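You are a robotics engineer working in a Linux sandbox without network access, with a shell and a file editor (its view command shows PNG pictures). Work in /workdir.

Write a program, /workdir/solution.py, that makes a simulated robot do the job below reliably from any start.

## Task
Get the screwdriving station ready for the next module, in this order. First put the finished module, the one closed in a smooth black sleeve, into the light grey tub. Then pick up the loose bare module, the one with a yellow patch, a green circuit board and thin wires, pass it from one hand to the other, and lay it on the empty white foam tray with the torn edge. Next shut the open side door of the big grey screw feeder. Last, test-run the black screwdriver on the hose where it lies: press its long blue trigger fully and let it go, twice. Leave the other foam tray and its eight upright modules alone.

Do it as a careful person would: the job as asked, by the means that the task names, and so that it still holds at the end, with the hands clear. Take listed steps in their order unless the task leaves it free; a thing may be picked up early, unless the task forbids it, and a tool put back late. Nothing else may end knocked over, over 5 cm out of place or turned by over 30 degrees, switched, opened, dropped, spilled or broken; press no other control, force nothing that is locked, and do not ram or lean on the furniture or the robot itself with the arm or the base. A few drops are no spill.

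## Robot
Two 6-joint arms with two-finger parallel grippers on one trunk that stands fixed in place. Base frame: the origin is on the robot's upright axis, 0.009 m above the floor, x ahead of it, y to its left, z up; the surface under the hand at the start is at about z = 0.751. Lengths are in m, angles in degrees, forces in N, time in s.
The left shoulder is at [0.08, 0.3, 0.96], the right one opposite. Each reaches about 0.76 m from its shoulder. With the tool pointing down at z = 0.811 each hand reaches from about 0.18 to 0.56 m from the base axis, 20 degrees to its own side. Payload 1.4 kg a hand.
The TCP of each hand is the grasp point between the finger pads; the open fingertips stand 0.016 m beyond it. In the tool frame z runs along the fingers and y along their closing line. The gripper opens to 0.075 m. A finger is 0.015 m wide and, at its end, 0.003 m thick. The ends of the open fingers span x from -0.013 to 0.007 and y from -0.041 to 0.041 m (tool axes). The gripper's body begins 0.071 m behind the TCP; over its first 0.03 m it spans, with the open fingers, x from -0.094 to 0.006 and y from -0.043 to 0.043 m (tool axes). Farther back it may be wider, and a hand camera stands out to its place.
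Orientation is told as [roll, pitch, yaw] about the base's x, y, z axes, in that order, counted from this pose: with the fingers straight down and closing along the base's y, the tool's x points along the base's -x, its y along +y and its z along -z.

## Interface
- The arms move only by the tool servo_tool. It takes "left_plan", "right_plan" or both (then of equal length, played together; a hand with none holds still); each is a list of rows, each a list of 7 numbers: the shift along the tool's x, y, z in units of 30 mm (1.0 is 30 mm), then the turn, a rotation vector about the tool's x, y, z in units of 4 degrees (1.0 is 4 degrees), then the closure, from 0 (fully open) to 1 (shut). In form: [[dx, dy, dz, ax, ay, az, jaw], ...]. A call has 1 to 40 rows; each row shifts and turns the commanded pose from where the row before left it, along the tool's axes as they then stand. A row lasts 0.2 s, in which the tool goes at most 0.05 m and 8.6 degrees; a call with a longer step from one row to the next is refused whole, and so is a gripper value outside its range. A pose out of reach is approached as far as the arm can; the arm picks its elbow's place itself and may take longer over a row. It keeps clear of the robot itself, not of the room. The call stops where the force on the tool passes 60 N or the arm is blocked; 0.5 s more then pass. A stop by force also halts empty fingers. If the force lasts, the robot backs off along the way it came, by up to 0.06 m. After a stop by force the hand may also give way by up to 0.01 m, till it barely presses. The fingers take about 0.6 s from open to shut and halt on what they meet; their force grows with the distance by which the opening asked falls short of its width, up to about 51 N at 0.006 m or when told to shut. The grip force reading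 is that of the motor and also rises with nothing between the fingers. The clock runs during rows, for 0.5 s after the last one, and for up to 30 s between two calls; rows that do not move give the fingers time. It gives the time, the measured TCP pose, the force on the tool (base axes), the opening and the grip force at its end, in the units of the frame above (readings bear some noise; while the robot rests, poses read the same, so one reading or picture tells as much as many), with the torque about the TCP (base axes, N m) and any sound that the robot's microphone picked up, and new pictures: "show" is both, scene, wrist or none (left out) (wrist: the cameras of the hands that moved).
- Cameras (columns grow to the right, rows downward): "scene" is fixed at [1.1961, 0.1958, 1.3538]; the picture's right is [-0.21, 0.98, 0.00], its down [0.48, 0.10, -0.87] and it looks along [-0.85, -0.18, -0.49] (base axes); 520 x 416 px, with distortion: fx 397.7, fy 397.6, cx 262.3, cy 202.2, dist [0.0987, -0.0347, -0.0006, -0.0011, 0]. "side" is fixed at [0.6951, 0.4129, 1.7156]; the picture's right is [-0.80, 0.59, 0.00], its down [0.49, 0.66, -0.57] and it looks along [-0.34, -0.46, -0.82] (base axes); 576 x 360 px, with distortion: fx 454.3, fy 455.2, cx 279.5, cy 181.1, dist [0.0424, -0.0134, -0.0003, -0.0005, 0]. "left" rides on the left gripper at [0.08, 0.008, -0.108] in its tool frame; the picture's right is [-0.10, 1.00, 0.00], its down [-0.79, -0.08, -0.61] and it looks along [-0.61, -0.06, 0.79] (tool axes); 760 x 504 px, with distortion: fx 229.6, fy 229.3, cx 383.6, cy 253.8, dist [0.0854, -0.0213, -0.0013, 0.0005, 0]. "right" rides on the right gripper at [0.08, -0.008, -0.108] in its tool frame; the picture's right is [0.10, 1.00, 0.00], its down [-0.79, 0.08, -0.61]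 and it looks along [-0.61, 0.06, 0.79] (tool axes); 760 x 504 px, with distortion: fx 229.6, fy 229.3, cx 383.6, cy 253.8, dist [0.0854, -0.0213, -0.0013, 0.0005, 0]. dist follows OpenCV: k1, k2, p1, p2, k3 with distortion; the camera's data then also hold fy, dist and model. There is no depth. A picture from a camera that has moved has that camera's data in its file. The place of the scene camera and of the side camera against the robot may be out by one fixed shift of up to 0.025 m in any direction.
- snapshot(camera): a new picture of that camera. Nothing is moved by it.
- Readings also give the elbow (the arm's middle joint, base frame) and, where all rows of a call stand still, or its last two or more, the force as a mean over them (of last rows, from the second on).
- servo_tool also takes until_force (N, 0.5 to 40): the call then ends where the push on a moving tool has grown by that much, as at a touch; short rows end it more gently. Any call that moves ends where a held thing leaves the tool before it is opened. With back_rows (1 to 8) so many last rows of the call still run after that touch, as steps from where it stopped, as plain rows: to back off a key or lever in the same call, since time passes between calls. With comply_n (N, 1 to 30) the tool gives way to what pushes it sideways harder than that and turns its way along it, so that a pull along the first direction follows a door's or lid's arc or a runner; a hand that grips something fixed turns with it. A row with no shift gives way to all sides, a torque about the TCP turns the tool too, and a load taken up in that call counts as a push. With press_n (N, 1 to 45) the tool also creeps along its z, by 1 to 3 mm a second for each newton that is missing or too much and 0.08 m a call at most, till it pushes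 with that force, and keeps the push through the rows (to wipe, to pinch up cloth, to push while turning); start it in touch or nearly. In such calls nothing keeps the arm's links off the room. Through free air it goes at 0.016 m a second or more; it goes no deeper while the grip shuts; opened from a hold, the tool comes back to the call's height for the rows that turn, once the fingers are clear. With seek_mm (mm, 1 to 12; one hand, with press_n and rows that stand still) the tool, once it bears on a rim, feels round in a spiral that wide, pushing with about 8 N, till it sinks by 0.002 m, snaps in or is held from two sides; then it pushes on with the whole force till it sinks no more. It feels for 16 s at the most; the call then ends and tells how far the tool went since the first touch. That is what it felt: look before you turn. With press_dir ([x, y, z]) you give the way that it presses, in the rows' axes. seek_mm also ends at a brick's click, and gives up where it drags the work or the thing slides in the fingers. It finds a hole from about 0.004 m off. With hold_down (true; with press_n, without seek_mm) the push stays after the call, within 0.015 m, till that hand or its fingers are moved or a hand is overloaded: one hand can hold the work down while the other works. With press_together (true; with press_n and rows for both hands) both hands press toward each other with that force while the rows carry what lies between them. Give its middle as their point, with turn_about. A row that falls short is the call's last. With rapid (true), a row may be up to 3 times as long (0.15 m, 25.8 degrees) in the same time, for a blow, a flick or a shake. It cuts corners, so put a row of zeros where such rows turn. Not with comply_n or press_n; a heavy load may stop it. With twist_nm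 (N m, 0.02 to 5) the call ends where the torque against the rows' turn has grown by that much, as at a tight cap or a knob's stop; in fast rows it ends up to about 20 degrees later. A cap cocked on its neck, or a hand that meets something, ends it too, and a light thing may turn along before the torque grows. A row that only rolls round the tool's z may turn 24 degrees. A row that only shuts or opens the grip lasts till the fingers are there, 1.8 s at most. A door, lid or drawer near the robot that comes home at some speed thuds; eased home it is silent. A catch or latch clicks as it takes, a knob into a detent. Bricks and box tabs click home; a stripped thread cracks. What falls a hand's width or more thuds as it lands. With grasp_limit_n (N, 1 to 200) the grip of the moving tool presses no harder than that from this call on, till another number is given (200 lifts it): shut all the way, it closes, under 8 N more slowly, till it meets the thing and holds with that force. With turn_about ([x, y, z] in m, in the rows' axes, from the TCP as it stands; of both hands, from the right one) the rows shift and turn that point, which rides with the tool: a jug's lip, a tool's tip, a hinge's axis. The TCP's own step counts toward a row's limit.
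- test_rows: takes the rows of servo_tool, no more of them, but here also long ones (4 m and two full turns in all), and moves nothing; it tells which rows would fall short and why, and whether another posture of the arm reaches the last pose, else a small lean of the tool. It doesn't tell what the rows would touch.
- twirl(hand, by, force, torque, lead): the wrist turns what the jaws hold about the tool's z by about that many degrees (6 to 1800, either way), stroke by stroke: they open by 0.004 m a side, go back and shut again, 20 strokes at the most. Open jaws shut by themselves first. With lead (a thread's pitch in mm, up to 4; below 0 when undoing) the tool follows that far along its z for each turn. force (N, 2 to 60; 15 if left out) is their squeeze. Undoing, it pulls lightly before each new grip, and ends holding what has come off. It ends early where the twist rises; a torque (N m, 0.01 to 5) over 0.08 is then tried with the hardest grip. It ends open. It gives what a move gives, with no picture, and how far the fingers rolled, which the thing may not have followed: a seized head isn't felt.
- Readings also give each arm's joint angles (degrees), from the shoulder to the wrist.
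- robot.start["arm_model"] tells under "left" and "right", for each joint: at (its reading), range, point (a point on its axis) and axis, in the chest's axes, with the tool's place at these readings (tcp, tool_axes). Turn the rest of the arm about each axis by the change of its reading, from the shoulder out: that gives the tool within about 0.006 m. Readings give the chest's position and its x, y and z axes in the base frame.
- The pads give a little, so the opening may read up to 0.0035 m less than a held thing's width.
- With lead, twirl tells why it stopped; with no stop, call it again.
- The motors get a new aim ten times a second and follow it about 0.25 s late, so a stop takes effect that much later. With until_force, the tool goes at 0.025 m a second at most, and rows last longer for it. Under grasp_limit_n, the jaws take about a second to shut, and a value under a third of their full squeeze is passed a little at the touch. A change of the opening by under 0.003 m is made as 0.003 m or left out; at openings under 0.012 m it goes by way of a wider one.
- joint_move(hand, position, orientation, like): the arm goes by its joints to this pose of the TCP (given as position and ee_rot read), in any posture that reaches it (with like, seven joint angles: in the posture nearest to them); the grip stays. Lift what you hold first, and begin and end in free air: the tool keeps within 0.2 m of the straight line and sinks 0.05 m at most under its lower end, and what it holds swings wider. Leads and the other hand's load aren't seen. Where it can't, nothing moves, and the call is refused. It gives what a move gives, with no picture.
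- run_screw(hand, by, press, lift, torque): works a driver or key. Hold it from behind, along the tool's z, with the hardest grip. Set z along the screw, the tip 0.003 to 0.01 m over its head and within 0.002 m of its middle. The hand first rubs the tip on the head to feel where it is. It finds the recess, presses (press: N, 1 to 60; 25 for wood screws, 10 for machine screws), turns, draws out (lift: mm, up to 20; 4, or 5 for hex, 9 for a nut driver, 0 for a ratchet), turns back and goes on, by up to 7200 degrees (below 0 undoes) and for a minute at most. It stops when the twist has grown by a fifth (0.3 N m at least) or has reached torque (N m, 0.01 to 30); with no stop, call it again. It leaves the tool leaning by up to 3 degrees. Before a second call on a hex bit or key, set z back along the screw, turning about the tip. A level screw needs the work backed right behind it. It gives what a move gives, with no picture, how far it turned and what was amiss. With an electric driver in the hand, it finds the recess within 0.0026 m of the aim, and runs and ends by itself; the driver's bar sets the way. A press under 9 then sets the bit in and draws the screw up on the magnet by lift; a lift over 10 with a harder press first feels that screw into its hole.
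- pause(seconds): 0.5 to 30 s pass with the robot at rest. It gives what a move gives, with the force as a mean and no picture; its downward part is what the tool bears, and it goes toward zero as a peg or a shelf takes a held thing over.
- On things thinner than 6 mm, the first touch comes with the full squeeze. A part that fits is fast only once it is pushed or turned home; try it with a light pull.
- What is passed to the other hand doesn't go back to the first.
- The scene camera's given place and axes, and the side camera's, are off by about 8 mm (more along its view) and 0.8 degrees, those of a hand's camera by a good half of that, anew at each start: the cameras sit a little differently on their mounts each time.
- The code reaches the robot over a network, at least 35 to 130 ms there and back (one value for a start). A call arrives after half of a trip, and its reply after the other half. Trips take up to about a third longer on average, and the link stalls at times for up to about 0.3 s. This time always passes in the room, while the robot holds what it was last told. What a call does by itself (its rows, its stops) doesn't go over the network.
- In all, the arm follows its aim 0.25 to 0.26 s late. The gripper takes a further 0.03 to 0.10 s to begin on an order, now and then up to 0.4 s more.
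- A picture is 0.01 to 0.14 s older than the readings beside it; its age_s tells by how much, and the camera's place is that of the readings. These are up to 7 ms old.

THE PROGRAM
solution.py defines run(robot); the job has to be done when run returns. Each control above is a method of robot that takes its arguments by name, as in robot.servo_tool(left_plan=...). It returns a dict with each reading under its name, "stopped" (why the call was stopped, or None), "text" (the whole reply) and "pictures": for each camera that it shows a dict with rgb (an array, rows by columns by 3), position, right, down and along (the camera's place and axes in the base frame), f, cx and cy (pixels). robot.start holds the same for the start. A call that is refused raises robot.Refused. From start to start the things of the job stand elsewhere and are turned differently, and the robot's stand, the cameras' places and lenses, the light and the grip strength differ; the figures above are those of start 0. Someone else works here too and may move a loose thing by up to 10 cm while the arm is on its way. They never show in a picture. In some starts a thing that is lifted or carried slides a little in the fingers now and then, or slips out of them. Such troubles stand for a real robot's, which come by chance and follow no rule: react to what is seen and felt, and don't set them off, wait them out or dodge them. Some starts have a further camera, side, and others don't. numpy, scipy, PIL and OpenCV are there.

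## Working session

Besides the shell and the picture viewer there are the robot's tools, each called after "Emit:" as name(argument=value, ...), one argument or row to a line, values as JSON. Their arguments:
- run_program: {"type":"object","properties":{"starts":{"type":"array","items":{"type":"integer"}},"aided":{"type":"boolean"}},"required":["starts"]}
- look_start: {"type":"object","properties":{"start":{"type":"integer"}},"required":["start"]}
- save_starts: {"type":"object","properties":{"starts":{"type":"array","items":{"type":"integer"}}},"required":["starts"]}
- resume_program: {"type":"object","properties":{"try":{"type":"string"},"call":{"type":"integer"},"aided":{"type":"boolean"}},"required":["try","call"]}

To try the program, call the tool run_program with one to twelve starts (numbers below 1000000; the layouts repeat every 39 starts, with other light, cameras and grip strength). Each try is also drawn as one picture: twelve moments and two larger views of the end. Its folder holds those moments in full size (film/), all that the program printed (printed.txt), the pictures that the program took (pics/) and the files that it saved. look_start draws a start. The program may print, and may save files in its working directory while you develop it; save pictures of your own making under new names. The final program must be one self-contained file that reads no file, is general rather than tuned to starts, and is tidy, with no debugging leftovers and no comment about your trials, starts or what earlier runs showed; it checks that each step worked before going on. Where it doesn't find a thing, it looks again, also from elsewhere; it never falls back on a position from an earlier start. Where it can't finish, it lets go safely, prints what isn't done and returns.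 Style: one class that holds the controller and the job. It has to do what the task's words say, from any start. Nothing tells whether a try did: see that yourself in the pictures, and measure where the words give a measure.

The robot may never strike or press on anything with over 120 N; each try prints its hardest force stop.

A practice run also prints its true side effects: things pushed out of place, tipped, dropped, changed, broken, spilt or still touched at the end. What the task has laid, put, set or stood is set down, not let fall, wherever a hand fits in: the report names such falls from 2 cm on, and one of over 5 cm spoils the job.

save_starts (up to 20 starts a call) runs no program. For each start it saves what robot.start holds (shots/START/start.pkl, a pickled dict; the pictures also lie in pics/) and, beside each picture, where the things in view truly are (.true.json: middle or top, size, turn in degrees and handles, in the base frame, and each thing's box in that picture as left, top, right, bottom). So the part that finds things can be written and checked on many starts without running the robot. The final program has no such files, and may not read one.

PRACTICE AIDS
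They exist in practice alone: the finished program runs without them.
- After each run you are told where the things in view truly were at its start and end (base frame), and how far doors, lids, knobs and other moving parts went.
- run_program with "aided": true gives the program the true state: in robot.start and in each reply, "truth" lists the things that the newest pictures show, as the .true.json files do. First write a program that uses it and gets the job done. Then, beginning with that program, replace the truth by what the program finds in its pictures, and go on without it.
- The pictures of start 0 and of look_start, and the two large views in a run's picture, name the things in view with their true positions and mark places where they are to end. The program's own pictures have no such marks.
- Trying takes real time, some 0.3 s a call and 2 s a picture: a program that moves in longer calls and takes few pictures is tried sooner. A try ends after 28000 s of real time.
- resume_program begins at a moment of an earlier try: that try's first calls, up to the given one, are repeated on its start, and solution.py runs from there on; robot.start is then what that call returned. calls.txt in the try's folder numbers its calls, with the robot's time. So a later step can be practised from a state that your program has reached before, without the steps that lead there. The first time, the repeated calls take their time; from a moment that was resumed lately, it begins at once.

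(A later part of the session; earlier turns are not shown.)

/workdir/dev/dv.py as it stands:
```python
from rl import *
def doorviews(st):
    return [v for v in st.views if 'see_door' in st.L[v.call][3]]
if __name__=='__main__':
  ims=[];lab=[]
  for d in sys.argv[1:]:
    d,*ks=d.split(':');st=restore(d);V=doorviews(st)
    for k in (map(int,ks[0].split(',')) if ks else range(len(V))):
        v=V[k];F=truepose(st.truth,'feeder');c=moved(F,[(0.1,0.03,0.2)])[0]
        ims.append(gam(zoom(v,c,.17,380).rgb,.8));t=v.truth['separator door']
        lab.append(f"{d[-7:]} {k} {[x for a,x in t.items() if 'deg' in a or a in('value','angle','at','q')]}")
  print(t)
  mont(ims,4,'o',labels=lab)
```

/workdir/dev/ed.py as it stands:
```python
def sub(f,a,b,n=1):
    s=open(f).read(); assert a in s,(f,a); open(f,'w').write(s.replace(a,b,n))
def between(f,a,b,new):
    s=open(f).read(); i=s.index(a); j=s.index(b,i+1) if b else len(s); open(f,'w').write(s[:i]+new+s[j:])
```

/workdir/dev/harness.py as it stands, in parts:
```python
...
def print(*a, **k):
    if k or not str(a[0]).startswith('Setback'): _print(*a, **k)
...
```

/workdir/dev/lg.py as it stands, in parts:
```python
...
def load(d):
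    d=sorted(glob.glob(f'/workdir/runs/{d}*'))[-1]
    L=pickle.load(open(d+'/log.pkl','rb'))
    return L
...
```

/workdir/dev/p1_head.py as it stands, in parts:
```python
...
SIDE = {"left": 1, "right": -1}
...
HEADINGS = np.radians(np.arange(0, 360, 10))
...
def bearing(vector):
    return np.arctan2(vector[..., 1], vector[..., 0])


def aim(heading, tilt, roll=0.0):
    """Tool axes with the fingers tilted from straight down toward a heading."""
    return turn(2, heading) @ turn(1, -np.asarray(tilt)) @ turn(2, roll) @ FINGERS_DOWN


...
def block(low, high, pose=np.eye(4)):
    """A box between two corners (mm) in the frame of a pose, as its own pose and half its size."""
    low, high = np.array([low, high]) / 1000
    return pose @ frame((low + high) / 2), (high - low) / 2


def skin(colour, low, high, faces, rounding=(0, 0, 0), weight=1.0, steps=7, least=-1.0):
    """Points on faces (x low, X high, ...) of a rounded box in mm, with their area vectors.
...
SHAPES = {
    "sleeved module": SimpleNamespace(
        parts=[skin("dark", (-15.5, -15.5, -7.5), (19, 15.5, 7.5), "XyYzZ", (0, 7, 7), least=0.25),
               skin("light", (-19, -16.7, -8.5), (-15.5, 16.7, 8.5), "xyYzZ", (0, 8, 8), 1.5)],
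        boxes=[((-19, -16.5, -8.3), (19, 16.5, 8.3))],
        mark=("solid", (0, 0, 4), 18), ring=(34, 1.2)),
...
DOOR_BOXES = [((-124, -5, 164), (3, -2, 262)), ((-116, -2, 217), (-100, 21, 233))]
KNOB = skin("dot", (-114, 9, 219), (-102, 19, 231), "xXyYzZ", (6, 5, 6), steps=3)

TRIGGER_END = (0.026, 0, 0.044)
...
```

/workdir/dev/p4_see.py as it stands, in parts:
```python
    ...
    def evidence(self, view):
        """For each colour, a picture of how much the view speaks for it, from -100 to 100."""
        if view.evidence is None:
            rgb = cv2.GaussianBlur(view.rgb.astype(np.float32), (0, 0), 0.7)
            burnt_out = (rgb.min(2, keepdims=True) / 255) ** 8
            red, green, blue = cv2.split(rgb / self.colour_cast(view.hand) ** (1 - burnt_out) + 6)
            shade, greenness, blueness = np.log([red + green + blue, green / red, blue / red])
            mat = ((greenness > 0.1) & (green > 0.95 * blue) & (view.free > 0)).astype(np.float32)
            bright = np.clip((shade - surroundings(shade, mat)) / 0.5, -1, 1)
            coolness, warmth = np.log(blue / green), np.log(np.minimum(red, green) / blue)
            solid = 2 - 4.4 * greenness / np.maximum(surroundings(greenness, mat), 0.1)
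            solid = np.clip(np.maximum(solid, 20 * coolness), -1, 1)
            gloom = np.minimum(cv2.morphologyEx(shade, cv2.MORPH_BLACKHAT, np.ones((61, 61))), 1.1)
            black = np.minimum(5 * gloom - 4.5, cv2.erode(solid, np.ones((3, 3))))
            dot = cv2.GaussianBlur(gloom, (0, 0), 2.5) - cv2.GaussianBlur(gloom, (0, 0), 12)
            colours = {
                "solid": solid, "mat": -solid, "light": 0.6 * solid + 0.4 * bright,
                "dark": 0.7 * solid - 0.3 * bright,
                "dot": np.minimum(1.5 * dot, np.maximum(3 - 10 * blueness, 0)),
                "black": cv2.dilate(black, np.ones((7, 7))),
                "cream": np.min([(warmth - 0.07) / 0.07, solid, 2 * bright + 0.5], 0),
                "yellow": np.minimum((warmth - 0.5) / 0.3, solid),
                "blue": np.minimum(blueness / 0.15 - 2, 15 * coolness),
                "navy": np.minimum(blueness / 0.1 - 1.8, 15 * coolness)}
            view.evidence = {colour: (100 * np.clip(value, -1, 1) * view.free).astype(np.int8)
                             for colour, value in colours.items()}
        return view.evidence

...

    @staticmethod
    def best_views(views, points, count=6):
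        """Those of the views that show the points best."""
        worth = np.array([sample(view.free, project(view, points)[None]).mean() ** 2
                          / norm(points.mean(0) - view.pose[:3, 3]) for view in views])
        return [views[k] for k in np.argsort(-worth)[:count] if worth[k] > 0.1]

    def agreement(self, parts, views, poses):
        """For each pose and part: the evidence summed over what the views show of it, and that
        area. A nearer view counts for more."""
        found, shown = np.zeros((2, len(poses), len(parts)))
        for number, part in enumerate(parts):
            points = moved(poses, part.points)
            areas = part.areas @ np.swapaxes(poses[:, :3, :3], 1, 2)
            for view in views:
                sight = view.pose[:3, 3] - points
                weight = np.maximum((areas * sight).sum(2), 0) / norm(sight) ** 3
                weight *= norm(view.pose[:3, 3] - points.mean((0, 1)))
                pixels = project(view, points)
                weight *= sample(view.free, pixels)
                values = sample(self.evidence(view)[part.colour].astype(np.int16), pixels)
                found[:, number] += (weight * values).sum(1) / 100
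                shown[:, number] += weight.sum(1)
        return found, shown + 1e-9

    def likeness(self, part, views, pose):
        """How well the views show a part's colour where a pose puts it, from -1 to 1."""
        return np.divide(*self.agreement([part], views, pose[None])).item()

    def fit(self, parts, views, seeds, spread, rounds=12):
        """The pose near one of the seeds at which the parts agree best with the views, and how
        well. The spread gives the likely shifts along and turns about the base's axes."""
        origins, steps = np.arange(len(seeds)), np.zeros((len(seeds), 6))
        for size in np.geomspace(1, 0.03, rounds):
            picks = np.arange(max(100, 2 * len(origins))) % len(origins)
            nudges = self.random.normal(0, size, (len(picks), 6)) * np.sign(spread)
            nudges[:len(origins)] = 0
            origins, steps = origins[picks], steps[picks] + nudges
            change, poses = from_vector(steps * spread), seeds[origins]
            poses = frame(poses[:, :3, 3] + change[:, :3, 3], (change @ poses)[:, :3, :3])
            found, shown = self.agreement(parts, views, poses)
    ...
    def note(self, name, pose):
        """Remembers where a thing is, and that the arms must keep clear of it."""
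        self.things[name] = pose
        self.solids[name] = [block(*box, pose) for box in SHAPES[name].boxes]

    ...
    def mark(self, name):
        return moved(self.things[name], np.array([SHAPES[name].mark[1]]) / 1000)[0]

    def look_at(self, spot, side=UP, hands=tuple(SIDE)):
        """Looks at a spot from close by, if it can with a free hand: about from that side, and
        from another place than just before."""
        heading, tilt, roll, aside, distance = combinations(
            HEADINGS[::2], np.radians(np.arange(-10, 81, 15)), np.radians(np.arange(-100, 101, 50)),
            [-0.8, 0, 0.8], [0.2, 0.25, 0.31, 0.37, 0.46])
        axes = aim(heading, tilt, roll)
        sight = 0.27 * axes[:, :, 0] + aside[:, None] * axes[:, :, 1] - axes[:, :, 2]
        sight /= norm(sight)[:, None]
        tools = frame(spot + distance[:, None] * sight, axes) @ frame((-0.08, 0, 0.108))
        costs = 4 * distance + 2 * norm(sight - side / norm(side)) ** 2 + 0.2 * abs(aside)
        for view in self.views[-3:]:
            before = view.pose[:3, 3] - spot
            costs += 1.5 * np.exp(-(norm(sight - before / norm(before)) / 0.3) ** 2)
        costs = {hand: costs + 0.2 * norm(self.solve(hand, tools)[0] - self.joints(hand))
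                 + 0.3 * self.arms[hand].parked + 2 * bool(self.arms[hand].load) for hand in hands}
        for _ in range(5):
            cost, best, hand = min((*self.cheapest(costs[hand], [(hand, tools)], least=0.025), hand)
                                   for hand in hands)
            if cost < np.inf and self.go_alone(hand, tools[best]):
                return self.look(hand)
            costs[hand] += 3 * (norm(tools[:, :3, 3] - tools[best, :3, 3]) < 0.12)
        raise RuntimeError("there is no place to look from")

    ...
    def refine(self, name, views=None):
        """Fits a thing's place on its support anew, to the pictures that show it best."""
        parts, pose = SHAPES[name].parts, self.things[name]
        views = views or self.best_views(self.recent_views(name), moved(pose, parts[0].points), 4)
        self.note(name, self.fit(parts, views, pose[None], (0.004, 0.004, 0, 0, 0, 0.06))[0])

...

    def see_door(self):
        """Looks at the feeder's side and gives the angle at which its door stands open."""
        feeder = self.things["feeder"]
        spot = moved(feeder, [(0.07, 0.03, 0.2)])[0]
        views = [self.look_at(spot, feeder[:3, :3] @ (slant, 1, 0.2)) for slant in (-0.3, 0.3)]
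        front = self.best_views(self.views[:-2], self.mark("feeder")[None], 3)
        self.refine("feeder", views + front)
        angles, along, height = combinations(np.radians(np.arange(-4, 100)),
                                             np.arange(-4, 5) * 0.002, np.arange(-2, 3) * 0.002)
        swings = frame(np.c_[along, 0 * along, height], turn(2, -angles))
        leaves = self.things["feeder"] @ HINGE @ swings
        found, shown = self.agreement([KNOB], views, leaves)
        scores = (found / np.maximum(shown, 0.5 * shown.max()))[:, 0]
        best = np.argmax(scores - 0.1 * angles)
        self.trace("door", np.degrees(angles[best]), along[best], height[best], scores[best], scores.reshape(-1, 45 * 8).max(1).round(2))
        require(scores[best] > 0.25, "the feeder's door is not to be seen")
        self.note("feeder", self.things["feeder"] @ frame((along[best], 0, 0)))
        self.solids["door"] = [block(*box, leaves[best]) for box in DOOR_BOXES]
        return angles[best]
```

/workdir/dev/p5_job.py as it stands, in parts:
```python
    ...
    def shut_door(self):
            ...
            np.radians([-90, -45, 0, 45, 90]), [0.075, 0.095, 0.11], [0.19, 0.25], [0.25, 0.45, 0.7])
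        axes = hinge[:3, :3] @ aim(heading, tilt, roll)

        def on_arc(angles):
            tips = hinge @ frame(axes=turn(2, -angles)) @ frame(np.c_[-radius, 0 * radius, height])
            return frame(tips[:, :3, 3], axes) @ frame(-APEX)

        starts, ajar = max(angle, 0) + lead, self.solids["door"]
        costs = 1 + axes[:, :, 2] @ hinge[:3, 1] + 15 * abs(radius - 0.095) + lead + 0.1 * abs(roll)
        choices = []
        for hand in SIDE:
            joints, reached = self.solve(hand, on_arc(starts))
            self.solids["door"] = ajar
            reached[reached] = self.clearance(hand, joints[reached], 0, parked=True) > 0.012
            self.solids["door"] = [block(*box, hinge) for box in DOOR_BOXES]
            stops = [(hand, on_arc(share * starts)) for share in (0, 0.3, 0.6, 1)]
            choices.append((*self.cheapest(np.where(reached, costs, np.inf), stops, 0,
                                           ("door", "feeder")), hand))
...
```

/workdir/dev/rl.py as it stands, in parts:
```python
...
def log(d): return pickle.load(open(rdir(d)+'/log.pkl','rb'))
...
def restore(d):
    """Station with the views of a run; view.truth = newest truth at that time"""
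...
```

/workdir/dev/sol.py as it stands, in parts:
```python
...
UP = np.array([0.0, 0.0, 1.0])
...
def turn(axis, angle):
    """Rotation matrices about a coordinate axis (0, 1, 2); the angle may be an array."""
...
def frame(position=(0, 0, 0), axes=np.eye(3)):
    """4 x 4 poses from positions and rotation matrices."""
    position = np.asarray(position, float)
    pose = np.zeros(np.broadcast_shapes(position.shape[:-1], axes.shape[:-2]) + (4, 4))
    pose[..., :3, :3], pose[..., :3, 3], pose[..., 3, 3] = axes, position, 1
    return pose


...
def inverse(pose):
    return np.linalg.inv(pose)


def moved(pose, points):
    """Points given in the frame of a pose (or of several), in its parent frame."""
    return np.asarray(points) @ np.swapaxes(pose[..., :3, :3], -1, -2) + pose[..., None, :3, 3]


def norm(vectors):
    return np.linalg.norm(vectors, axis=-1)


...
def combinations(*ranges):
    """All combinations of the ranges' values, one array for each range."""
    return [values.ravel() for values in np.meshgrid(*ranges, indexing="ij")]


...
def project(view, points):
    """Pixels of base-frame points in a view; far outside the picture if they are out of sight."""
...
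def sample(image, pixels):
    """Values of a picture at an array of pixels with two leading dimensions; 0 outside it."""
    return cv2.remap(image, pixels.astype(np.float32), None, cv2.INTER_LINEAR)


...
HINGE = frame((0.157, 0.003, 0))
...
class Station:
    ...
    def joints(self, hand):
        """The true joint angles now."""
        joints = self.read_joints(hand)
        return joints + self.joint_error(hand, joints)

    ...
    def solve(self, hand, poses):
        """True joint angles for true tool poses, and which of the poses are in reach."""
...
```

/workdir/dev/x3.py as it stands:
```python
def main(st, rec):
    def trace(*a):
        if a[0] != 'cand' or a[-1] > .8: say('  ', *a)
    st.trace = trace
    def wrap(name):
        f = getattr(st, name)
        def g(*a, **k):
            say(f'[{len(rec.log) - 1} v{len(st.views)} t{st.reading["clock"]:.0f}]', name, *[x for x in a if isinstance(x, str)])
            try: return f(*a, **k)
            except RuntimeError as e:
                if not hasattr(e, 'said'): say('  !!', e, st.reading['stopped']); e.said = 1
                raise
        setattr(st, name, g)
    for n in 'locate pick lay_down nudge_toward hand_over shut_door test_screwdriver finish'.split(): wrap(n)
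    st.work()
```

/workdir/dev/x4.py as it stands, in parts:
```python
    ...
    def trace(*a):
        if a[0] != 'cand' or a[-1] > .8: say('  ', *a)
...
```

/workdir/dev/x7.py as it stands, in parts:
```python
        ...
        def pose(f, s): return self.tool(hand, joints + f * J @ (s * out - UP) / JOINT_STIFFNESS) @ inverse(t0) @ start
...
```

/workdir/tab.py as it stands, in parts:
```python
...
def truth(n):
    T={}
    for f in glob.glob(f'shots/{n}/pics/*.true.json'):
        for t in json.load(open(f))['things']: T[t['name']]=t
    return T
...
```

View /workdir/v/o.png

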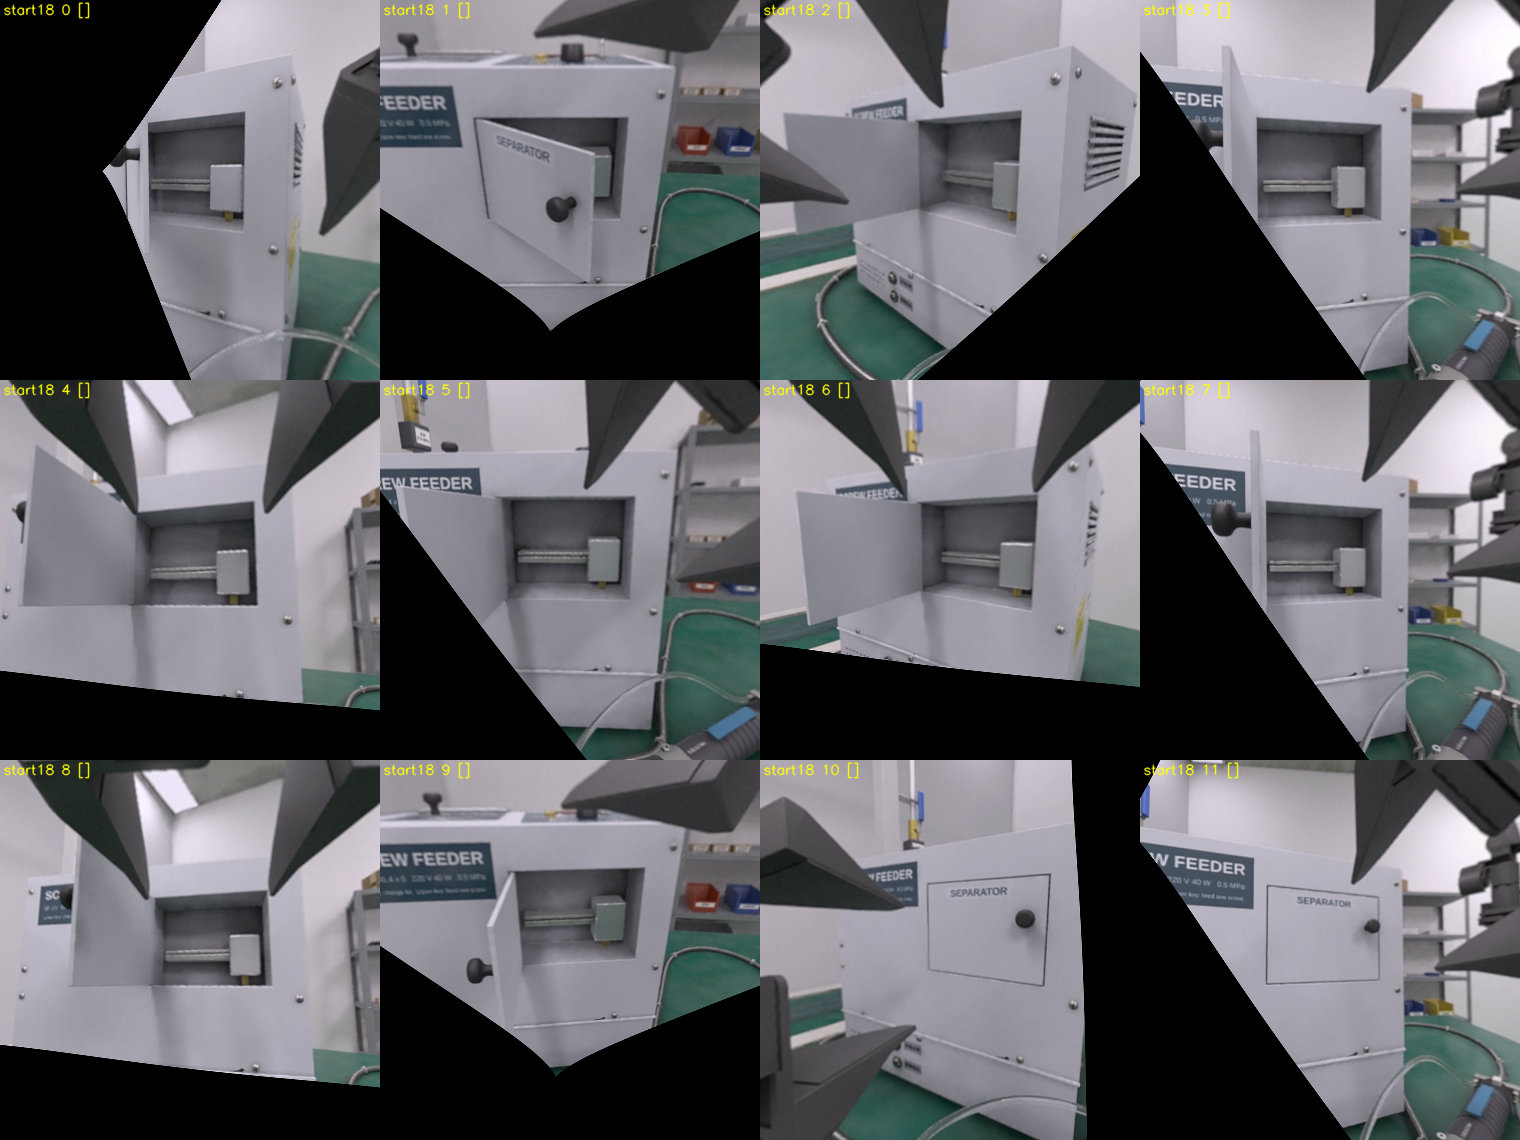

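```bash
cd /workdir/dev
cat > dset.py <<'EOF'
from rl import *
from dv import doorviews
out=[]
for pat in sys.argv[2:]:
  for D in sorted(glob.glob('/workdir/runs/'+pat)):
    if not os.path.exists(D+'/state.pkl'): continue
    try: st=restore(os.path.basename(D))
    except Exception as e: print(D,e);continue
    V=doorviews(st)
    for v in V:
        v.angle=v.truth['separator door']['now'];v.truth=None;v.mat=None
    if V: out.append((os.path.basename(D),st.things['feeder'],V))
pickle.dump(out,open(sys.argv[1],'wb'));print(len(out),sum(len(o[2]) for o in out))
EOF
python3 dset.py /tmp/door.pkl '01[1-4]*' '021*' '023*'
cat > d2.py <<'EOF'
from rl import *
D=pickle.load(open(sys.argv[1],'rb'))
ang,al,he=combinations(np.radians(np.arange(-4,111)),np.arange(-5,6)*.002,np.arange(-3,4)*.002)
a=np.linspace(0,2*np.pi,16,endpoint=False);circ=np.c_[np.cos(a),np.sin(a)]
disc=np.vstack([circ[::2]*.0055,circ[1::4]*.0028]);ring=circ*.0135
R=[]
for n,F,V in D:
    K=moved(F@HINGE@frame(np.c_[al,0*al,he],turn(2,-ang)),[(-.108,.014,.225)])[:,0]
    for v in V:
        shade=np.log(cv2.GaussianBlur(v.rgb.astype(np.float32).mean(2),(0,0),.7)+6)
        s=K-v.pose[:3,3];d=norm(s);s/=d[:,None];x=np.cross(s,UP);x/=norm(x)[:,None];y=np.cross(s,x)
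        B=np.stack([x,y],1)
        pd,pr=project(v,K[:,None]+disc@B),project(v,K[:,None]+ring@B)
        ok=sample(v.free,pr).min(1)>0
        wall=project(v,moved(F,[(x_,0,z_) for x_ in (.02,.06,.1,.14,.17) for z_ in (.13,.15,.28)]))[None]
        wall=np.median(sample(shade,wall)[sample(v.free,wall)>0])
        dd=sample(shade,pd);rr=sample(shade,pr)
        dark=wall-np.percentile(dd,75,1);con=np.percentile(rr,35,1)-np.percentile(dd,75,1)
        t=ok&(abs(np.degrees(ang)-v.angle)<7)
        if not t.any(): print(n,v.angle,'unseen');continue
        b=np.where(t,con,-9).argmax();f=ok&(norm(s-s[b])*d[b]>.022);c=np.where(f,con,-9).argmax();c2=np.where(f,dark,-9).argmax()
        cam=moved(inverse(F),[v.pose[:3,3]])[0]
        R.append((con[b],dark[b],con[c],dark[c2]))
        if con[b]<.7 or con[c]>.35: print(n,'%5.1f'%v.angle,'true con %.2f dark %.2f | false con %.2f dark %.2f'%R[-1],np.degrees(ang[[b,c]]).round(),(cam*1000).round())
print(np.percentile(R,[0,5,25,50,75,95,100],0).round(2))
EOF
python3 d2.py /tmp/door.pkl
```

```text
27 128
011_start22   0.0 true con 1.19 dark 1.29 | false con 0.75 dark 0.75 [ 1. 95.] [ 61. 223. 212.]
012_start1  36.6 true con 1.10 dark 1.06 | false con 0.43 dark 1.08 [34. 80.] [-38. 219. 303.]
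012_start1  36.6 true con 1.20 dark 1.21 | false con 0.64 dark 0.86 [33. 19.] [ 61. 187. 317.]
012_start1   0.0 true con 1.21 dark 1.27 | false con 0.70 dark 0.72 [ 6. 45.] [-26. 194. 206.]
012_start1   0.0 true con 1.19 dark 1.23 | false con 0.66 dark 0.77 [-1. 72.] [ 99. 222. 210.]
012_start11   0.0 true con 1.13 dark 1.14 | false con 0.52 dark 0.71 [ 0. 66.] [  0. 209. 180.]
012_start11   0.0 true con 1.22 dark 1.23 | false con 0.74 dark 0.74 [ -2. 110.] [127. 224. 189.]
012_start2  45.6 true con 1.23 dark 1.08 | false con 0.64 dark 1.25 [44. 66.] [-67. 206. 307.]
012_start2   0.0 true con 1.30 dark 1.33 | false con 0.64 dark 0.78 [-2. 52.] [-26. 206. 183.]
012_start2   0.0 true con 1.25 dark 1.29 | false con 0.86 dark 0.82 [ 3. 81.] [120. 233. 195.]
012_start2   0.0 true con 1.29 dark 1.33 | false con 0.67 dark 0.71 [ 1. 82.] [110. 219. 195.]
012_start2   0.0 true con 1.22 dark 1.22 | false con 0.39 dark 0.76 [-4. 50.] [ 10. 211. 173.]
012_start2   0.0 true con 1.29 dark 1.32 | false con 0.70 dark 0.75 [ 0. 82.] [110. 218. 193.]
012_start2   0.0 true con 1.20 dark 1.20 | false con 0.38 dark 0.76 [-2. 60.] [  9. 211. 174.]
012_start2   0.0 true con 1.29 dark 1.34 | false con 0.68 dark 0.69 [ 0. 82.] [110. 219. 195.]
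012_start4  48.1 true con 1.07 dark 1.03 | false con 0.72 dark 1.13 [43. 89.] [-34. 225. 313.]
012_start4  48.1 true con 1.06 dark 1.14 | false con 0.70 dark 1.02 [47. 20.] [ 32. 247. 313.]
012_start4   0.0 true con 1.04 dark 1.25 | false con 0.66 dark 0.79 [-3. 46.] [-56. 157. 188.]
013_start10  40.0 true con 1.31 dark 1.28 | false con 0.80 dark 1.24 [39. -1.] [-12. 273. 200.]
013_start10  40.0 true con 1.13 dark 1.33 | false con 0.56 dark 0.96 [41. 11.] [105. 310. 344.]
013_start19  42.2 true con 1.04 dark 1.06 | false con 0.45 dark 1.24 [43. 57.] [-35. 245. 194.]
013_start19   0.0 true con 1.19 dark 1.30 | false con 0.58 dark 0.80 [-2. 96.] [ 70. 225. 182.]
013_start29  33.0 true con 1.00 dark 1.10 | false con 0.40 dark 0.73 [30. 16.] [-21. 268. 274.]
013_start29   0.0 true con 1.17 dark 1.20 | false con 0.47 dark 0.72 [ 5. 52.] [  2. 217. 172.]
013_start29   0.0 true con 1.15 dark 1.26 | false con 0.82 dark 0.75 [-1. 84.] [108. 229. 191.]
013_start3  40.0 true con 1.06 dark 1.09 | false con 0.51 dark 1.18 [43. 58.] [-35. 256. 195.]
013_start3   0.0 true con 1.11 dark 1.24 | false con 0.44 dark 0.80 [-4. 72.] [105. 224. 196.]
013_start31  40.0 true con 1.13 dark 1.19 | false con 0.57 dark 0.96 [40. -3.] [116. 221. 359.]
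013_start31   0.0 true con 1.24 dark 1.29 | false con 0.77 dark 0.84 [ 0. 60.] [ 20. 221. 185.]
013_start31   0.0 true con 1.31 dark 1.26 | false con 0.87 dark 0.79 [ 2. 90.] [146. 210. 191.]
013_start35  40.0 true con 1.23 dark 1.19 | false con 0.76 dark 1.04 [39.  0.] [-29. 269. 225.]
013_start35   0.0 true con 1.18 dark 1.26 | false con 0.75 dark 0.80 [ 1. 66.] [ 52. 245. 204.]
013_start5  40.0 true con 1.19 dark 1.19 | false con 0.70 dark 0.84 [42. 23.] [ 73. 198. 318.]
013_start5   0.0 true con 1.34 dark 1.37 | false con 0.56 dark 0.60 [ 0. 34.] [-80. 160. 207.]
013_start5   0.0 true con 1.24 dark 1.37 | false con 0.76 dark 0.85 [-4. 69.] [ 46. 237. 181.]
013_start7  43.3 true con 1.01 dark 0.99 | false con 0.36 dark 0.98 [43. 34.] [-15. 223. 304.]
013_start7  43.3 true con 1.12 dark 1.11 | false con 0.70 dark 0.82 [48. 26.] [ 79. 182. 317.]
013_start7   0.0 true con 1.19 dark 1.27 | false con 0.58 dark 0.73 [-1. 48.] [-40. 203. 181.]
013_start7   0.0 true con 1.10 dark 1.19 | false con 0.81 dark 0.84 [ 1. 86.] [110. 242. 193.]
021_start10  40.0 true con 1.28 dark 1.28 | false con 0.92 dark 1.25 [46. -1.] [-15. 271. 199.]
021_start10  40.0 true con 1.19 dark 1.37 | false con 0.51 dark 0.87 [43.  7.] [100. 310. 345.]
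021_start12  40.0 true con 1.27 dark 1.24 | false con 0.59 dark 1.48 [35. 64.] [-81. 235. 209.]
021_start12  40.0 true con 1.09 dark 1.18 | false con 0.37 dark 0.86 [41. 17.] [ 50. 236. 347.]
021_start35  40.0 true con 1.09 dark 1.19 | false con 0.75 dark 1.26 [45.  1.] [-38. 288. 199.]
021_start35  40.0 true con 1.15 dark 1.32 | false con 0.86 dark 1.41 [40. 13.] [ 85. 354. 249.]
021_start41  45.6 true con 1.11 dark 1.06 | false con 0.64 dark 1.15 [47. 69.] [-77. 202. 312.]
021_start41  -0.0 true con 1.23 dark 1.27 | false con 0.56 dark 0.69 [ 0. 49.] [-37. 207. 191.]
021_start41  -0.0 true con 1.13 dark 1.28 | false con 0.79 dark 0.81 [-4. 77.] [ 98. 238. 199.]
021_start50   0.0 true con 1.17 dark 1.17 | false con 0.52 dark 0.72 [-3. 47.] [ -5. 212. 172.]
021_start50   0.0 true con 1.17 dark 1.16 | false con 0.70 dark 0.71 [  0. 108.] [120. 222. 182.]
021_start9  40.0 true con 1.04 dark 1.07 | false con 0.39 dark 1.04 [45. 33.] [-16. 238. 306.]
021_start9  40.0 true con 1.21 dark 1.20 | false con 0.70 dark 0.91 [43. 25.] [ 78. 194. 321.]
021_start9  -0.0 true con 1.19 dark 1.28 | false con 0.69 dark 0.70 [ 1. 50.] [-21. 217. 198.]
021_start9  -0.0 true con 1.19 dark 1.32 | false con 0.87 dark 0.82 [-1. 83.] [114. 238. 209.]
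023_start13  45.4 true con 1.05 dark 1.09 | false con 0.71 dark 0.96 [41. 19.] [ 44. 198. 318.]
023_start13   0.0 true con 1.26 dark 1.32 | false con 0.43 dark 0.62 [-1. 37.] [-46. 189. 159.]
023_start14  33.6 true con 1.25 dark 1.14 | false con 0.68 dark 0.86 [32. -1.] [ 21. 234. 214.]
023_start15  34.8 true con 1.26 dark 1.25 | false con 0.49 dark 0.76 [38. 27.] [  5. 258. 280.]
023_start15  34.8 true con 1.39 dark 1.37 | false con 0.92 dark 1.35 [32.  2.] [ 44. 236. 161.]
023_start15   0.0 true con 1.21 dark 1.30 | false con 0.76 dark 0.76 [-1. 79.] [133. 224. 206.]
023_start16  40.0 true con 1.26 dark 1.18 | false con 0.38 dark 1.06 [35. 12.] [ 23. 227. 212.]
023_start16   0.0 true con 1.23 dark 1.29 | false con 0.48 dark 0.58 [ 1. 35.] [-56. 182. 174.]
023_start16   0.0 true con 1.20 dark 1.28 | false con 0.86 dark 0.85 [-3. 73.] [109. 232. 208.]
023_start17   0.0 true con 1.17 dark 1.31 | false con 0.63 dark 0.77 [ 0. 88.] [ 29. 224. 178.]
023_start18  44.0 true con 0.22 dark 1.06 | false con 0.73 dark 0.87 [50. 13.] [ 37. 244. 216.]
023_start18  44.0 true con 0.50 dark 0.78 | false con 1.19 dark 1.34 [50. 70.] [144. 276. 320.]
023_start18 91.6 unseen
023_start18  91.6 true con 0.23 dark 0.97 | false con 0.35 dark 1.42 [85. 61.] [179. 248. 209.]
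023_start18  91.6 true con 0.01 dark 0.26 | false con 0.35 dark 1.40 [90. 24.] [ 73. 261. 171.]
023_start18  91.6 true con -0.02 dark 0.06 | false con 0.33 dark 1.16 [91. 77.] [117. 254. 253.]
023_start18  92.0 true con 0.02 dark 0.16 | false con 0.48 dark 1.05 [97.  3.] [ -4. 231. 240.]
023_start18  92.0 true con 0.64 dark 0.84 | false con 0.57 dark 1.53 [93. 62.] [174. 235. 208.]
023_start18  92.3 true con 0.68 dark 0.74 | false con 0.56 dark 1.49 [97. -1.] [ 68. 250. 171.]
023_start18   0.0 true con 1.08 dark 1.15 | false con 0.81 dark 0.81 [  6. 100.] [177. 227. 193.]
023_start21  36.9 true con 0.95 dark 0.99 | false con 0.39 dark 1.11 [37. -1.] [-60. 297. 265.]
023_start21  36.9 true con 1.03 dark 1.21 | false con 0.58 dark 0.81 [39. 16.] [ 88. 308. 360.]
023_start23  35.0 true con 1.12 dark 1.29 | false con 0.61 dark 0.78 [32.  7.] [ 88. 369. 368.]
023_start23   0.0 true con 1.15 dark 1.19 | false con 0.52 dark 0.74 [-2. 65.] [  0. 205. 179.]
[[-0.02  0.06 -0.01 -0.08]
 [ 0.65  0.93  0.   -0.02]
 [ 1.09  1.14  0.08  0.39]
 [ 1.17  1.25  0.44  0.77]
 [ 1.23  1.32  0.68  0.96]
 [ 1.31  1.4   0.86  1.35]
 [ 1.39  1.48  1.19  1.53]]
```

```bash
cd /workdir/dev; cat > e.py <<'EOF'
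from ed import *
sub('p1_head.py','''KNOB = skin("dot", (-114, 9, 219), (-102, 19, 231), "xXyYzZ", (6, 5, 6), steps=3)
''','''KNOB = (-0.108, 0.014, 0.225)
''')
sub('p4_see.py','''            dot = cv2.GaussianBlur(gloom, (0, 0), 2.5) - cv2.GaussianBlur(gloom, (0, 0), 12)
''','')
sub('p4_see.py','''                "dot": np.minimum(1.5 * dot, np.maximum(3 - 10 * blueness, 0)),
''','')
between('p4_see.py','    def look_at(','        for _ in range(5):','''    def share_in_sight(self, hand, tools, points):
        """For each pose of the tool, the share of the points that the hand's camera would see."""
        views = [view for view in self.views if view.hand == hand and view.width > 0.07]
        own = SimpleNamespace(**{**vars(views[0]), "pose": self.arms[hand].mount})
        free = cv2.erode(np.max([view.free for view in views], 0), np.ones((41, 41)), borderValue=0)
        return sample(free, project(own, moved(inverse(tools), points))).mean(1)

    def look_at(self, spot, side=UP, hands=tuple(SIDE), outline=()):
        """Looks at a spot from close by, if it can with a free hand: about from that side, with
        all of the outline in sight, and from another place than just before."""
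        heading, tilt, roll, aside, distance = combinations(
            HEADINGS[::2], np.radians(np.arange(-10, 81, 15)), np.radians(np.arange(-100, 101, 50)),
            [-0.8, 0, 0.8], [0.2, 0.25, 0.31, 0.37, 0.46])
        axes = aim(heading, tilt, roll)
        sight = 0.27 * axes[:, :, 0] + aside[:, None] * axes[:, :, 1] - axes[:, :, 2]
        sight /= norm(sight)[:, None]
        tools = frame(spot + distance[:, None] * sight, axes) @ frame((-0.08, 0, 0.108))
        costs = 4 * distance + 2 * norm(sight - side / norm(side)) ** 2 + 0.2 * abs(aside)
        for view in self.views[-3:]:
            before = view.pose[:3, 3] - spot
            costs += 1.5 * np.exp(-(norm(sight - before / norm(before)) / 0.3) ** 2)
        costs = {hand: costs + 0.2 * norm(self.solve(hand, tools)[0] - self.joints(hand))
                 + 0.3 * self.arms[hand].parked + 2 * bool(self.arms[hand].load) for hand in hands}
        for hand in hands if len(outline) else ():
            costs[hand] -= 12 * self.share_in_sight(hand, tools, outline)
''')
between('p4_see.py','    def see_door(self):',None,'''    @staticmethod
    def knob_contrast(view, spots):
        """How much darker than its surroundings a view shows a knob-sized disc at each spot."""
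        sight = spots - view.pose[:3, 3]
        across = aim(bearing(sight), np.arccos(-sight[:, 2] / norm(sight)))
        circle = turn(2, np.arange(16) * np.pi / 8)[:, :, 0]
        disc, ring = (project(view, moved(frame(spots, across), radius * circle))
                      for radius in (0.005, 0.0135))
        shade = np.log(cv2.GaussianBlur(view.rgb.mean(2, np.float32), (0, 0), 0.7) + 6)
        contrast = (np.percentile(sample(shade, ring), 35, axis=1)
                    - np.percentile(sample(shade, disc), 70, axis=1))
        return np.maximum(contrast, 0) * sample(view.free, ring).min(1)

    def see_door(self):
        """Looks at the feeder's side until two pictures agree on the place of the door's knob.
        Gives the angle at which the door stands open."""
        feeder, views = self.things["feeder"], []
        spot = moved(feeder, [(0.1, 0.03, 0.2)])[0]
        arc = moved(feeder @ HINGE @ frame(axes=turn(2, -np.linspace(0, 1.3, 30))), [KNOB])[:, 0]
        outline = np.vstack([arc, moved(feeder, SHAPES["feeder"].parts[1].points[::5])])
        front = self.best_views(self.views, self.mark("feeder")[None], 3)
        angles, along, height = combinations(np.radians(np.arange(-4, 111)),
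                                             np.arange(-5, 6) * 0.002, np.arange(-3, 4) * 0.002)
        swings = frame(np.c_[along, 0 * along, height], turn(2, -angles))
        for slant, rise in ((-0.2, 0.15), (0.2, 0.55), (0.6, 0.1), (-0.3, 0.7), (0.8, 0.6)):
            views.append(self.look_at(spot, feeder[:3, :3] @ (slant, 1, rise), outline=outline))
            if len(views) < 2:
                continue
            self.refine("feeder", views + front)
            leaves = self.things["feeder"] @ HINGE @ swings
            scores = np.sort([self.knob_contrast(view, moved(leaves, [KNOB])[:, 0])
                              for view in views], 0)
            best = np.argmax(scores.mean(0) + scores[-2] - 10 * abs(along))
            self.trace("door", np.degrees(angles[best]), along[best], height[best], scores[-2, best], scores[-2].reshape(-1, 77 * 5).max(1).round(1))
            if scores[-2, best] > 1 - 0.1 * len(views):
                self.note("feeder", self.things["feeder"] @ frame((along[best], 0, 0)))
                self.solids["door"] = [block(*box, leaves[best]) for box in DOOR_BOXES]
                return angles[best]
        raise RuntimeError("the feeder's door is not to be seen")
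''')
sub('p5_job.py','''        costs = 1 + axes[:, :, 2] @ hinge[:3, 1] + 15 * abs(radius - 0.095) + lead + 0.1 * abs(roll)
''','''        costs = (1 + axes[:, :, 2] @ hinge[:3, 1] + 15 * abs(radius - 0.095) + abs(lead - 0.45)
                 + 0.1 * abs(roll))
''')
EOF
python3 e.py && cat x4.py && sed 's/    st.work()/    st.persist(st.survey) and st.persist(st.shut_door); st.finish()/' x3.py > x5.py && ./mk.sh x5.py && echo ok
```

```text
def main(st, rec):
    def trace(*a):
        if a[0] != 'cand' or a[-1] > .8: say('  ', *a)
    st.trace = trace
    def wrap(name):
        f = getattr(st, name)
        def g(*a, **k):
            say(f'[{len(rec.log) - 1} v{len(st.views)} t{st.reading["clock"]:.0f}]', name, *[x for x in a if isinstance(x, str)])
            try: return f(*a, **k)
            except RuntimeError as e:
                if not hasattr(e, 'said'): say('  !!', e, st.reading['stopped']); e.said = 1
                raise
        setattr(st, name, g)
    for n in 'locate pick lay_down nudge_toward hand_over shut_door test_screwdriver finish'.split(): wrap(n)
    pr = st.press
    def press(hand, *a):
        rec.snapshot(camera=hand); return pr(hand, *a)
    st.press = press
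    rf = st.refine
    def refine(name, views=None):
        k = st.things[name]; p = st.fit(SHAPES[name].parts, st.views[-1:], k[None], (.005, .005, 0, 0, 0, .08))[0]
        rf(name, views); f = lambda p: (moved(inverse(k) @ p, [TRIGGER_END])[0] - TRIGGER_END)[:2] * 1000
        say('   shift one', f(p), 'four', f(st.things[name]))
    st.refine = refine
    st.survey(); st.persist(st.test_screwdriver); st.finish()
ok
```

Emit:
run_program(
  starts=[18,10,35,2],
  aided=true,
)

```text
start 18: the program ran to its end; ended at 110 s after 52 calls; force stops 0; side effects: none; picture: runs/024_start18/film.png
truly, at the start (base frame, m): sleeved module middle [0.385, -0.067, 0.775], turned -53.0 degrees; pass tub middle [0.39, 0.267, 0.783], turned -24.0 degrees; electronics module middle [0.267, 0.11, 0.775], turned 117.0 degrees; torn foam tray middle [0.663, 0.154, 0.773], turned -128.0 degrees; separator door middle [0.671, -0.126, 0.98], turned to 44.0 degrees (shut 0.0, open 110.0); screwdriver trigger middle [0.492, -0.218, 0.809], turned to -0.0 degrees (shut 0.0, open 3.0); screwdriver direction switch middle [0.447, -0.259, 0.806], slid to -0.004 (shut -0.004, open 0.004); clear screw tube middle [0.552, -0.206, 0.829]; auto-feed screwdriver middle [0.527, -0.162, 0.788], turned -133.0 degrees; screwdriver hose bundle middle [0.58, -0.322, 0.774]; round sticker middle [0.58, 0.238, 0.766], turned -13.0 degrees; tape strip middle [0.541, 0.169, 0.766], turned -84.0 degrees; feeder power switch middle [0.647, -0.315, 1.081], turned to 24.0 degrees (shut -24.0, open 24.0); vibration dial middle [0.664, -0.241, 1.074], turned to 0.0 degrees (shut -110.0, open 110.0); screw feeder middle [0.774, -0.274, 0.916], turned -167.0 degrees; counter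 reset button middle [0.713, -0.294, 1.068], slid to -0.0 (shut 0.0, open 0.002)
truly, at the end (base frame, m): sleeved module middle [0.385, -0.067, 0.775], turned -53.0 degrees; pass tub middle [0.39, 0.267, 0.783], turned -24.0 degrees; electronics module middle [0.267, 0.11, 0.775], turned 117.0 degrees; torn foam tray middle [0.663, 0.154, 0.773], turned -128.0 degrees; separator door middle [0.665, -0.173, 0.98], turned to 0.0 degrees (shut 0.0, open 110.0); screwdriver trigger middle [0.492, -0.218, 0.809], turned to -0.0 degrees (shut 0.0, open 3.0); screwdriver direction switch middle [0.447, -0.259, 0.806], slid to -0.004 (shut -0.004, open 0.004); module holder middle [0.451, 0.736, 0.781], turned -80.0 degrees; screwdriver hose bundle middle [0.58, -0.322, 0.774]
truly, parts that move: separator door turns from 0 (shut) to 110 (open) degrees: 44 at the start, 0 to 44 on the way, 0 at the end; screwdriver trigger turns from 0 (shut) to 3 (open) degrees: -0 at the start, -0 to -0 on the way, -0 at the end; screwdriver direction switch slides from -4 (shut) to 4 (open) mm: -4 at the start, -4 to -4 on the way, -4 at the end; feeder power switch turns from -24 (shut) to 24 (open) degrees: 24 at the start, 24 to 24 on the way, 24 at the end; vibration dial turns from -110 (shut) to 110 (open) degrees: 0 at the start, 0 to 0 on the way, -0 at the end; counter reset button slides from 0 (shut) to 2 (open) mm: -0 at the start, -0 to -0 on the way, -0 at the end; manual feed button slides from 0 (shut) to 2 (open) mm: -0 at the start, -0 to -0 on the way, -0 at the end; change bit button slides from 0 (shut) to 2 (open) mm: -0 at the start, -0 to -0 on the way, -0 at the end

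start 10: the program ran to its end; ended at 150 s after 66 calls; force stops 0; side effects: none; picture: runs/024_start10/film.png
truly, at the start (base frame, m): sleeved module middle [0.53, -0.074, 0.762], turned -14.0 degrees; pass tub middle [0.438, 0.268, 0.772], turned -52.0 degrees; electronics module middle [0.463, -0.024, 0.763], turned 64.0 degrees; torn foam tray middle [0.733, 0.276, 0.761], turned 63.0 degrees; separator door middle [0.79, 0.056, 0.968], turned to 40.0 degrees (shut 0.0, open 110.0); screwdriver trigger middle [0.708, -0.123, 0.796], turned to -0.0 degrees (shut 0.0, open 3.0); round sticker middle [0.487, 0.285, 0.754], turned 26.0 degrees; tape strip middle [0.501, 0.208, 0.754], turned -45.0 degrees; screwdriver direction switch middle [0.7, -0.184, 0.794], slid to -0.004 (shut -0.004, open 0.004); reject tub middle [0.31, 0.664, 0.772], turned -40.0 degrees; auto-feed screwdriver middle [0.7, -0.058, 0.776], turned -94.0 degrees; clear screw tube middle [0.747, -0.076, 0.817]
truly, at the end (base frame, m): sleeved module middle [0.53, -0.074, 0.762], turned -14.0 degrees; pass tub middle [0.438, 0.268, 0.772], turned -52.0 degrees; electronics module middle [0.463, -0.024, 0.763], turned 64.0 degrees; torn foam tray middle [0.733, 0.276, 0.761], turned 63.0 degrees; separator door middle [0.814, 0.02, 0.968], turned to 0.0 degrees (shut 0.0, open 110.0); screwdriver trigger middle [0.708, -0.123, 0.796], turned to -0.0 degrees (shut 0.0, open 3.0); module holder middle [0.073, 0.589, 0.768], turned -41.0 degrees; reject tub middle [0.31, 0.664, 0.772], turned -40.0 degrees; module tester middle [0.144, 0.806, 0.796], turned -44.0 degrees; round sticker middle [0.487, 0.285, 0.754], turned 26.0 degrees; belt speed dial middle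 [0.361, 0.859, 0.928], turned to 0.0 degrees (shut -100.0, open 100.0); belt stop button middle [0.332, 0.895, 0.928], slid to -0.0 (shut 0.0, open 0.002); tape strip middle [0.501, 0.208, 0.754], turned -45.0 degrees
truly, parts that move: separator door turns from 0 (shut) to 110 (open) degrees: 40 at the start, -0 to 40 on the way, 0 at the end; screwdriver trigger turns from 0 (shut) to 3 (open) degrees: -0 at the start, -0 to -0 on the way, -0 at the end; screwdriver direction switch slides from -4 (shut) to 4 (open) mm: -4 at the start, -4 to -4 on the way, -4 at the end; tester power switch turns from -24 (shut) to 24 (open) degrees: -24 at the start, -24 to -24 on the way, -24 at the end; test button slides from 0 (shut) to 2 (open) mm: -0 at the start, -0 to -0 on the way, -0 at the end; belt speed dial turns from -100 (shut) to 100 (open) degrees: 0 at the start, 0 to 0 on the way, 0 at the end; tester lid turns from 0 (shut) to 105 (open) degrees: 105 at the start, 105 to 105 on the way, 105 at the end; belt stop button slides from 0 (shut) to 2 (open) mm: -0 at the start, -0 to -0 on the way, -0 at the end

start 35: the program ran to its end; ended at 111 s after 55 calls; force stops 2, the hardest at 60 N; side effects: none; picture: runs/024_start35/film.png
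truly, at the start (base frame, m): sleeved module middle [0.534, -0.003, 0.767], turned -18.0 degrees; pass tub middle [0.387, 0.362, 0.775], turned -95.0 degrees; electronics module middle [0.541, 0.203, 0.768], turned -17.0 degrees; torn foam tray middle [0.762, 0.351, 0.766], turned -124.0 degrees; separator door middle [0.801, 0.111, 0.973], turned to 40.0 degrees (shut 0.0, open 110.0); screwdriver trigger middle [0.709, -0.063, 0.801], turned to -0.0 degrees (shut 0.0, open 3.0); tape strip middle [0.523, 0.28, 0.759], turned -48.0 degrees; round sticker middle [0.514, 0.359, 0.759], turned 22.0 degrees; screwdriver direction switch middle [0.697, -0.123, 0.799], slid to -0.004 (shut -0.004, open 0.004); auto-feed screwdriver middle [0.705, 0.003, 0.781], turned -98.0 degrees
truly, at the end (base frame, m): sleeved module middle [0.534, -0.003, 0.767], turned -18.0 degrees; pass tub middle [0.387, 0.362, 0.775], turned -95.0 degrees; electronics module middle [0.541, 0.203, 0.768], turned -17.0 degrees; torn foam tray middle [0.762, 0.351, 0.766], turned -124.0 degrees; separator door middle [0.823, 0.074, 0.973], turned to 0.0 degrees (shut 0.0, open 110.0); screwdriver trigger middle [0.709, -0.063, 0.801], turned to -0.0 degrees (shut 0.0, open 3.0); module holder middle [0.119, 0.687, 0.775], turned -45.0 degrees; reject tub middle [0.36, 0.748, 0.775], turned -44.0 degrees; round sticker middle [0.514, 0.359, 0.759], turned 22.0 degrees; test button middle [0.196, 0.863, 0.82], slid to -0.0 (shut 0.0, open 0.002); tape strip middle [0.523, 0.28, 0.759], turned -48.0 degrees
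truly, parts that move: separator door turns from 0 (shut) to 110 (open) degrees: 40 at the start, -0 to 40 on the way, 0 at the end; screwdriver trigger turns from 0 (shut) to 3 (open) degrees: -0 at the start, -0 to -0 on the way, -0 at the end; screwdriver direction switch slides from -4 (shut) to 4 (open) mm: -4 at the start, -4 to -4 on the way, -4 at the end; manual feed button slides from 0 (shut) to 2 (open) mm: -0 at the start, -0 to -0 on the way, -0 at the end; change bit button slides from 0 (shut) to 2 (open) mm: -0 at the start, -0 to -0 on the way, -0 at the end; vibration dial turns from -110 (shut) to 110 (open) degrees: 0 at the start, 0 to 0 on the way, -0 at the end; hopper lid turns from 0 (shut) to 108 (open) degrees: -0 at the start, -0 to -0 on the way, -0 at the end; counter reset button slides from 0 (shut) to 2 (open) mm: -0 at the start, -0 to -0 on the way, -0 at the end

start 2: the program ran to its end; ended at 133 s after 60 calls; force stops 0; side effects: none; picture: runs/024_start2/film.png
truly, at the start (base frame, m): sleeved module middle [0.483, -0.072, 0.777], turned -20.0 degrees; pass tub middle [0.293, 0.131, 0.786], turned 162.0 degrees; electronics module middle [0.343, -0.021, 0.777], turned 115.0 degrees; torn foam tray middle [0.539, 0.148, 0.776], turned 20.0 degrees; separator door middle [0.754, 0.037, 0.983], turned to 45.6 degrees (shut 0.0, open 110.0); screwdriver trigger middle [0.655, -0.139, 0.811], turned to -0.0 degrees (shut 0.0, open 3.0); round sticker middle [0.477, 0.29, 0.769], turned 20.0 degrees; tape strip middle [0.483, 0.211, 0.769], turned -50.0 degrees; screwdriver direction switch middle [0.641, -0.198, 0.808], slid to -0.004 (shut -0.004, open 0.004); auto-feed screwdriver middle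 [0.654, -0.073, 0.79], turned -100.0 degrees; clear screw tube middle [0.699, -0.096, 0.831]; screwdriver hose bundle middle [0.767, -0.184, 0.776]; reject tub middle [0.339, 0.684, 0.786], turned -46.0 degrees
truly, at the end (base frame, m): sleeved module middle [0.483, -0.072, 0.777], turned -20.0 degrees; pass tub middle [0.293, 0.131, 0.786], turned 162.0 degrees; electronics module middle [0.343, -0.021, 0.777], turned 115.0 degrees; torn foam tray middle [0.539, 0.148, 0.776], turned 20.0 degrees; separator door middle [0.775, -0.007, 0.983], turned to -0.0 degrees (shut 0.0, open 110.0); screwdriver trigger middle [0.655, -0.139, 0.811], turned to -0.0 degrees (shut 0.0, open 3.0); module holder middle [0.096, 0.634, 0.784], turned -47.0 degrees; reject tub middle [0.339, 0.684, 0.786], turned -46.0 degrees; round sticker middle [0.477, 0.29, 0.769], turned 20.0 degrees; module tester middle [0.188, 0.842, 0.811], turned -50.0 degrees; tape strip middle [0.483, 0.211, 0.769], turned -50.0 degrees; tester lid middle [0.211, 0.919, 0.913], turned to 105.0 degrees (shut 0.0, open 105.0)
truly, parts that move: separator door turns from 0 (shut) to 110 (open) degrees: 45.6 at the start, -0 to 45.6 on the way, -0 at the end; screwdriver trigger turns from 0 (shut) to 3 (open) degrees: -0 at the start, -0 to -0 on the way, -0 at the end; screwdriver direction switch slides from -4 (shut) to 4 (open) mm: -4 at the start, -4 to -4 on the way, -4 at the end; tester power switch turns from -24 (shut) to 24 (open) degrees: -24 at the start, -24 to -24 on the way, -24 at the end; test button slides from 0 (shut) to 2 (open) mm: -0 at the start, -0 to -0 on the way, -0 at the end; bench lamp switch turns from -24 (shut) to 24 (open) degrees: 24 at the start, 24 to 24 on the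 way, 24 at the end; tester spring pins slides from 0 (shut) to 5 (open) mm: -0 at the start, -0 to -0 on the way, -0 at the end; tester lid turns from 0 (shut) to 105 (open) degrees: 105 at the start, 105 to 105 on the way, 105 at the end
```

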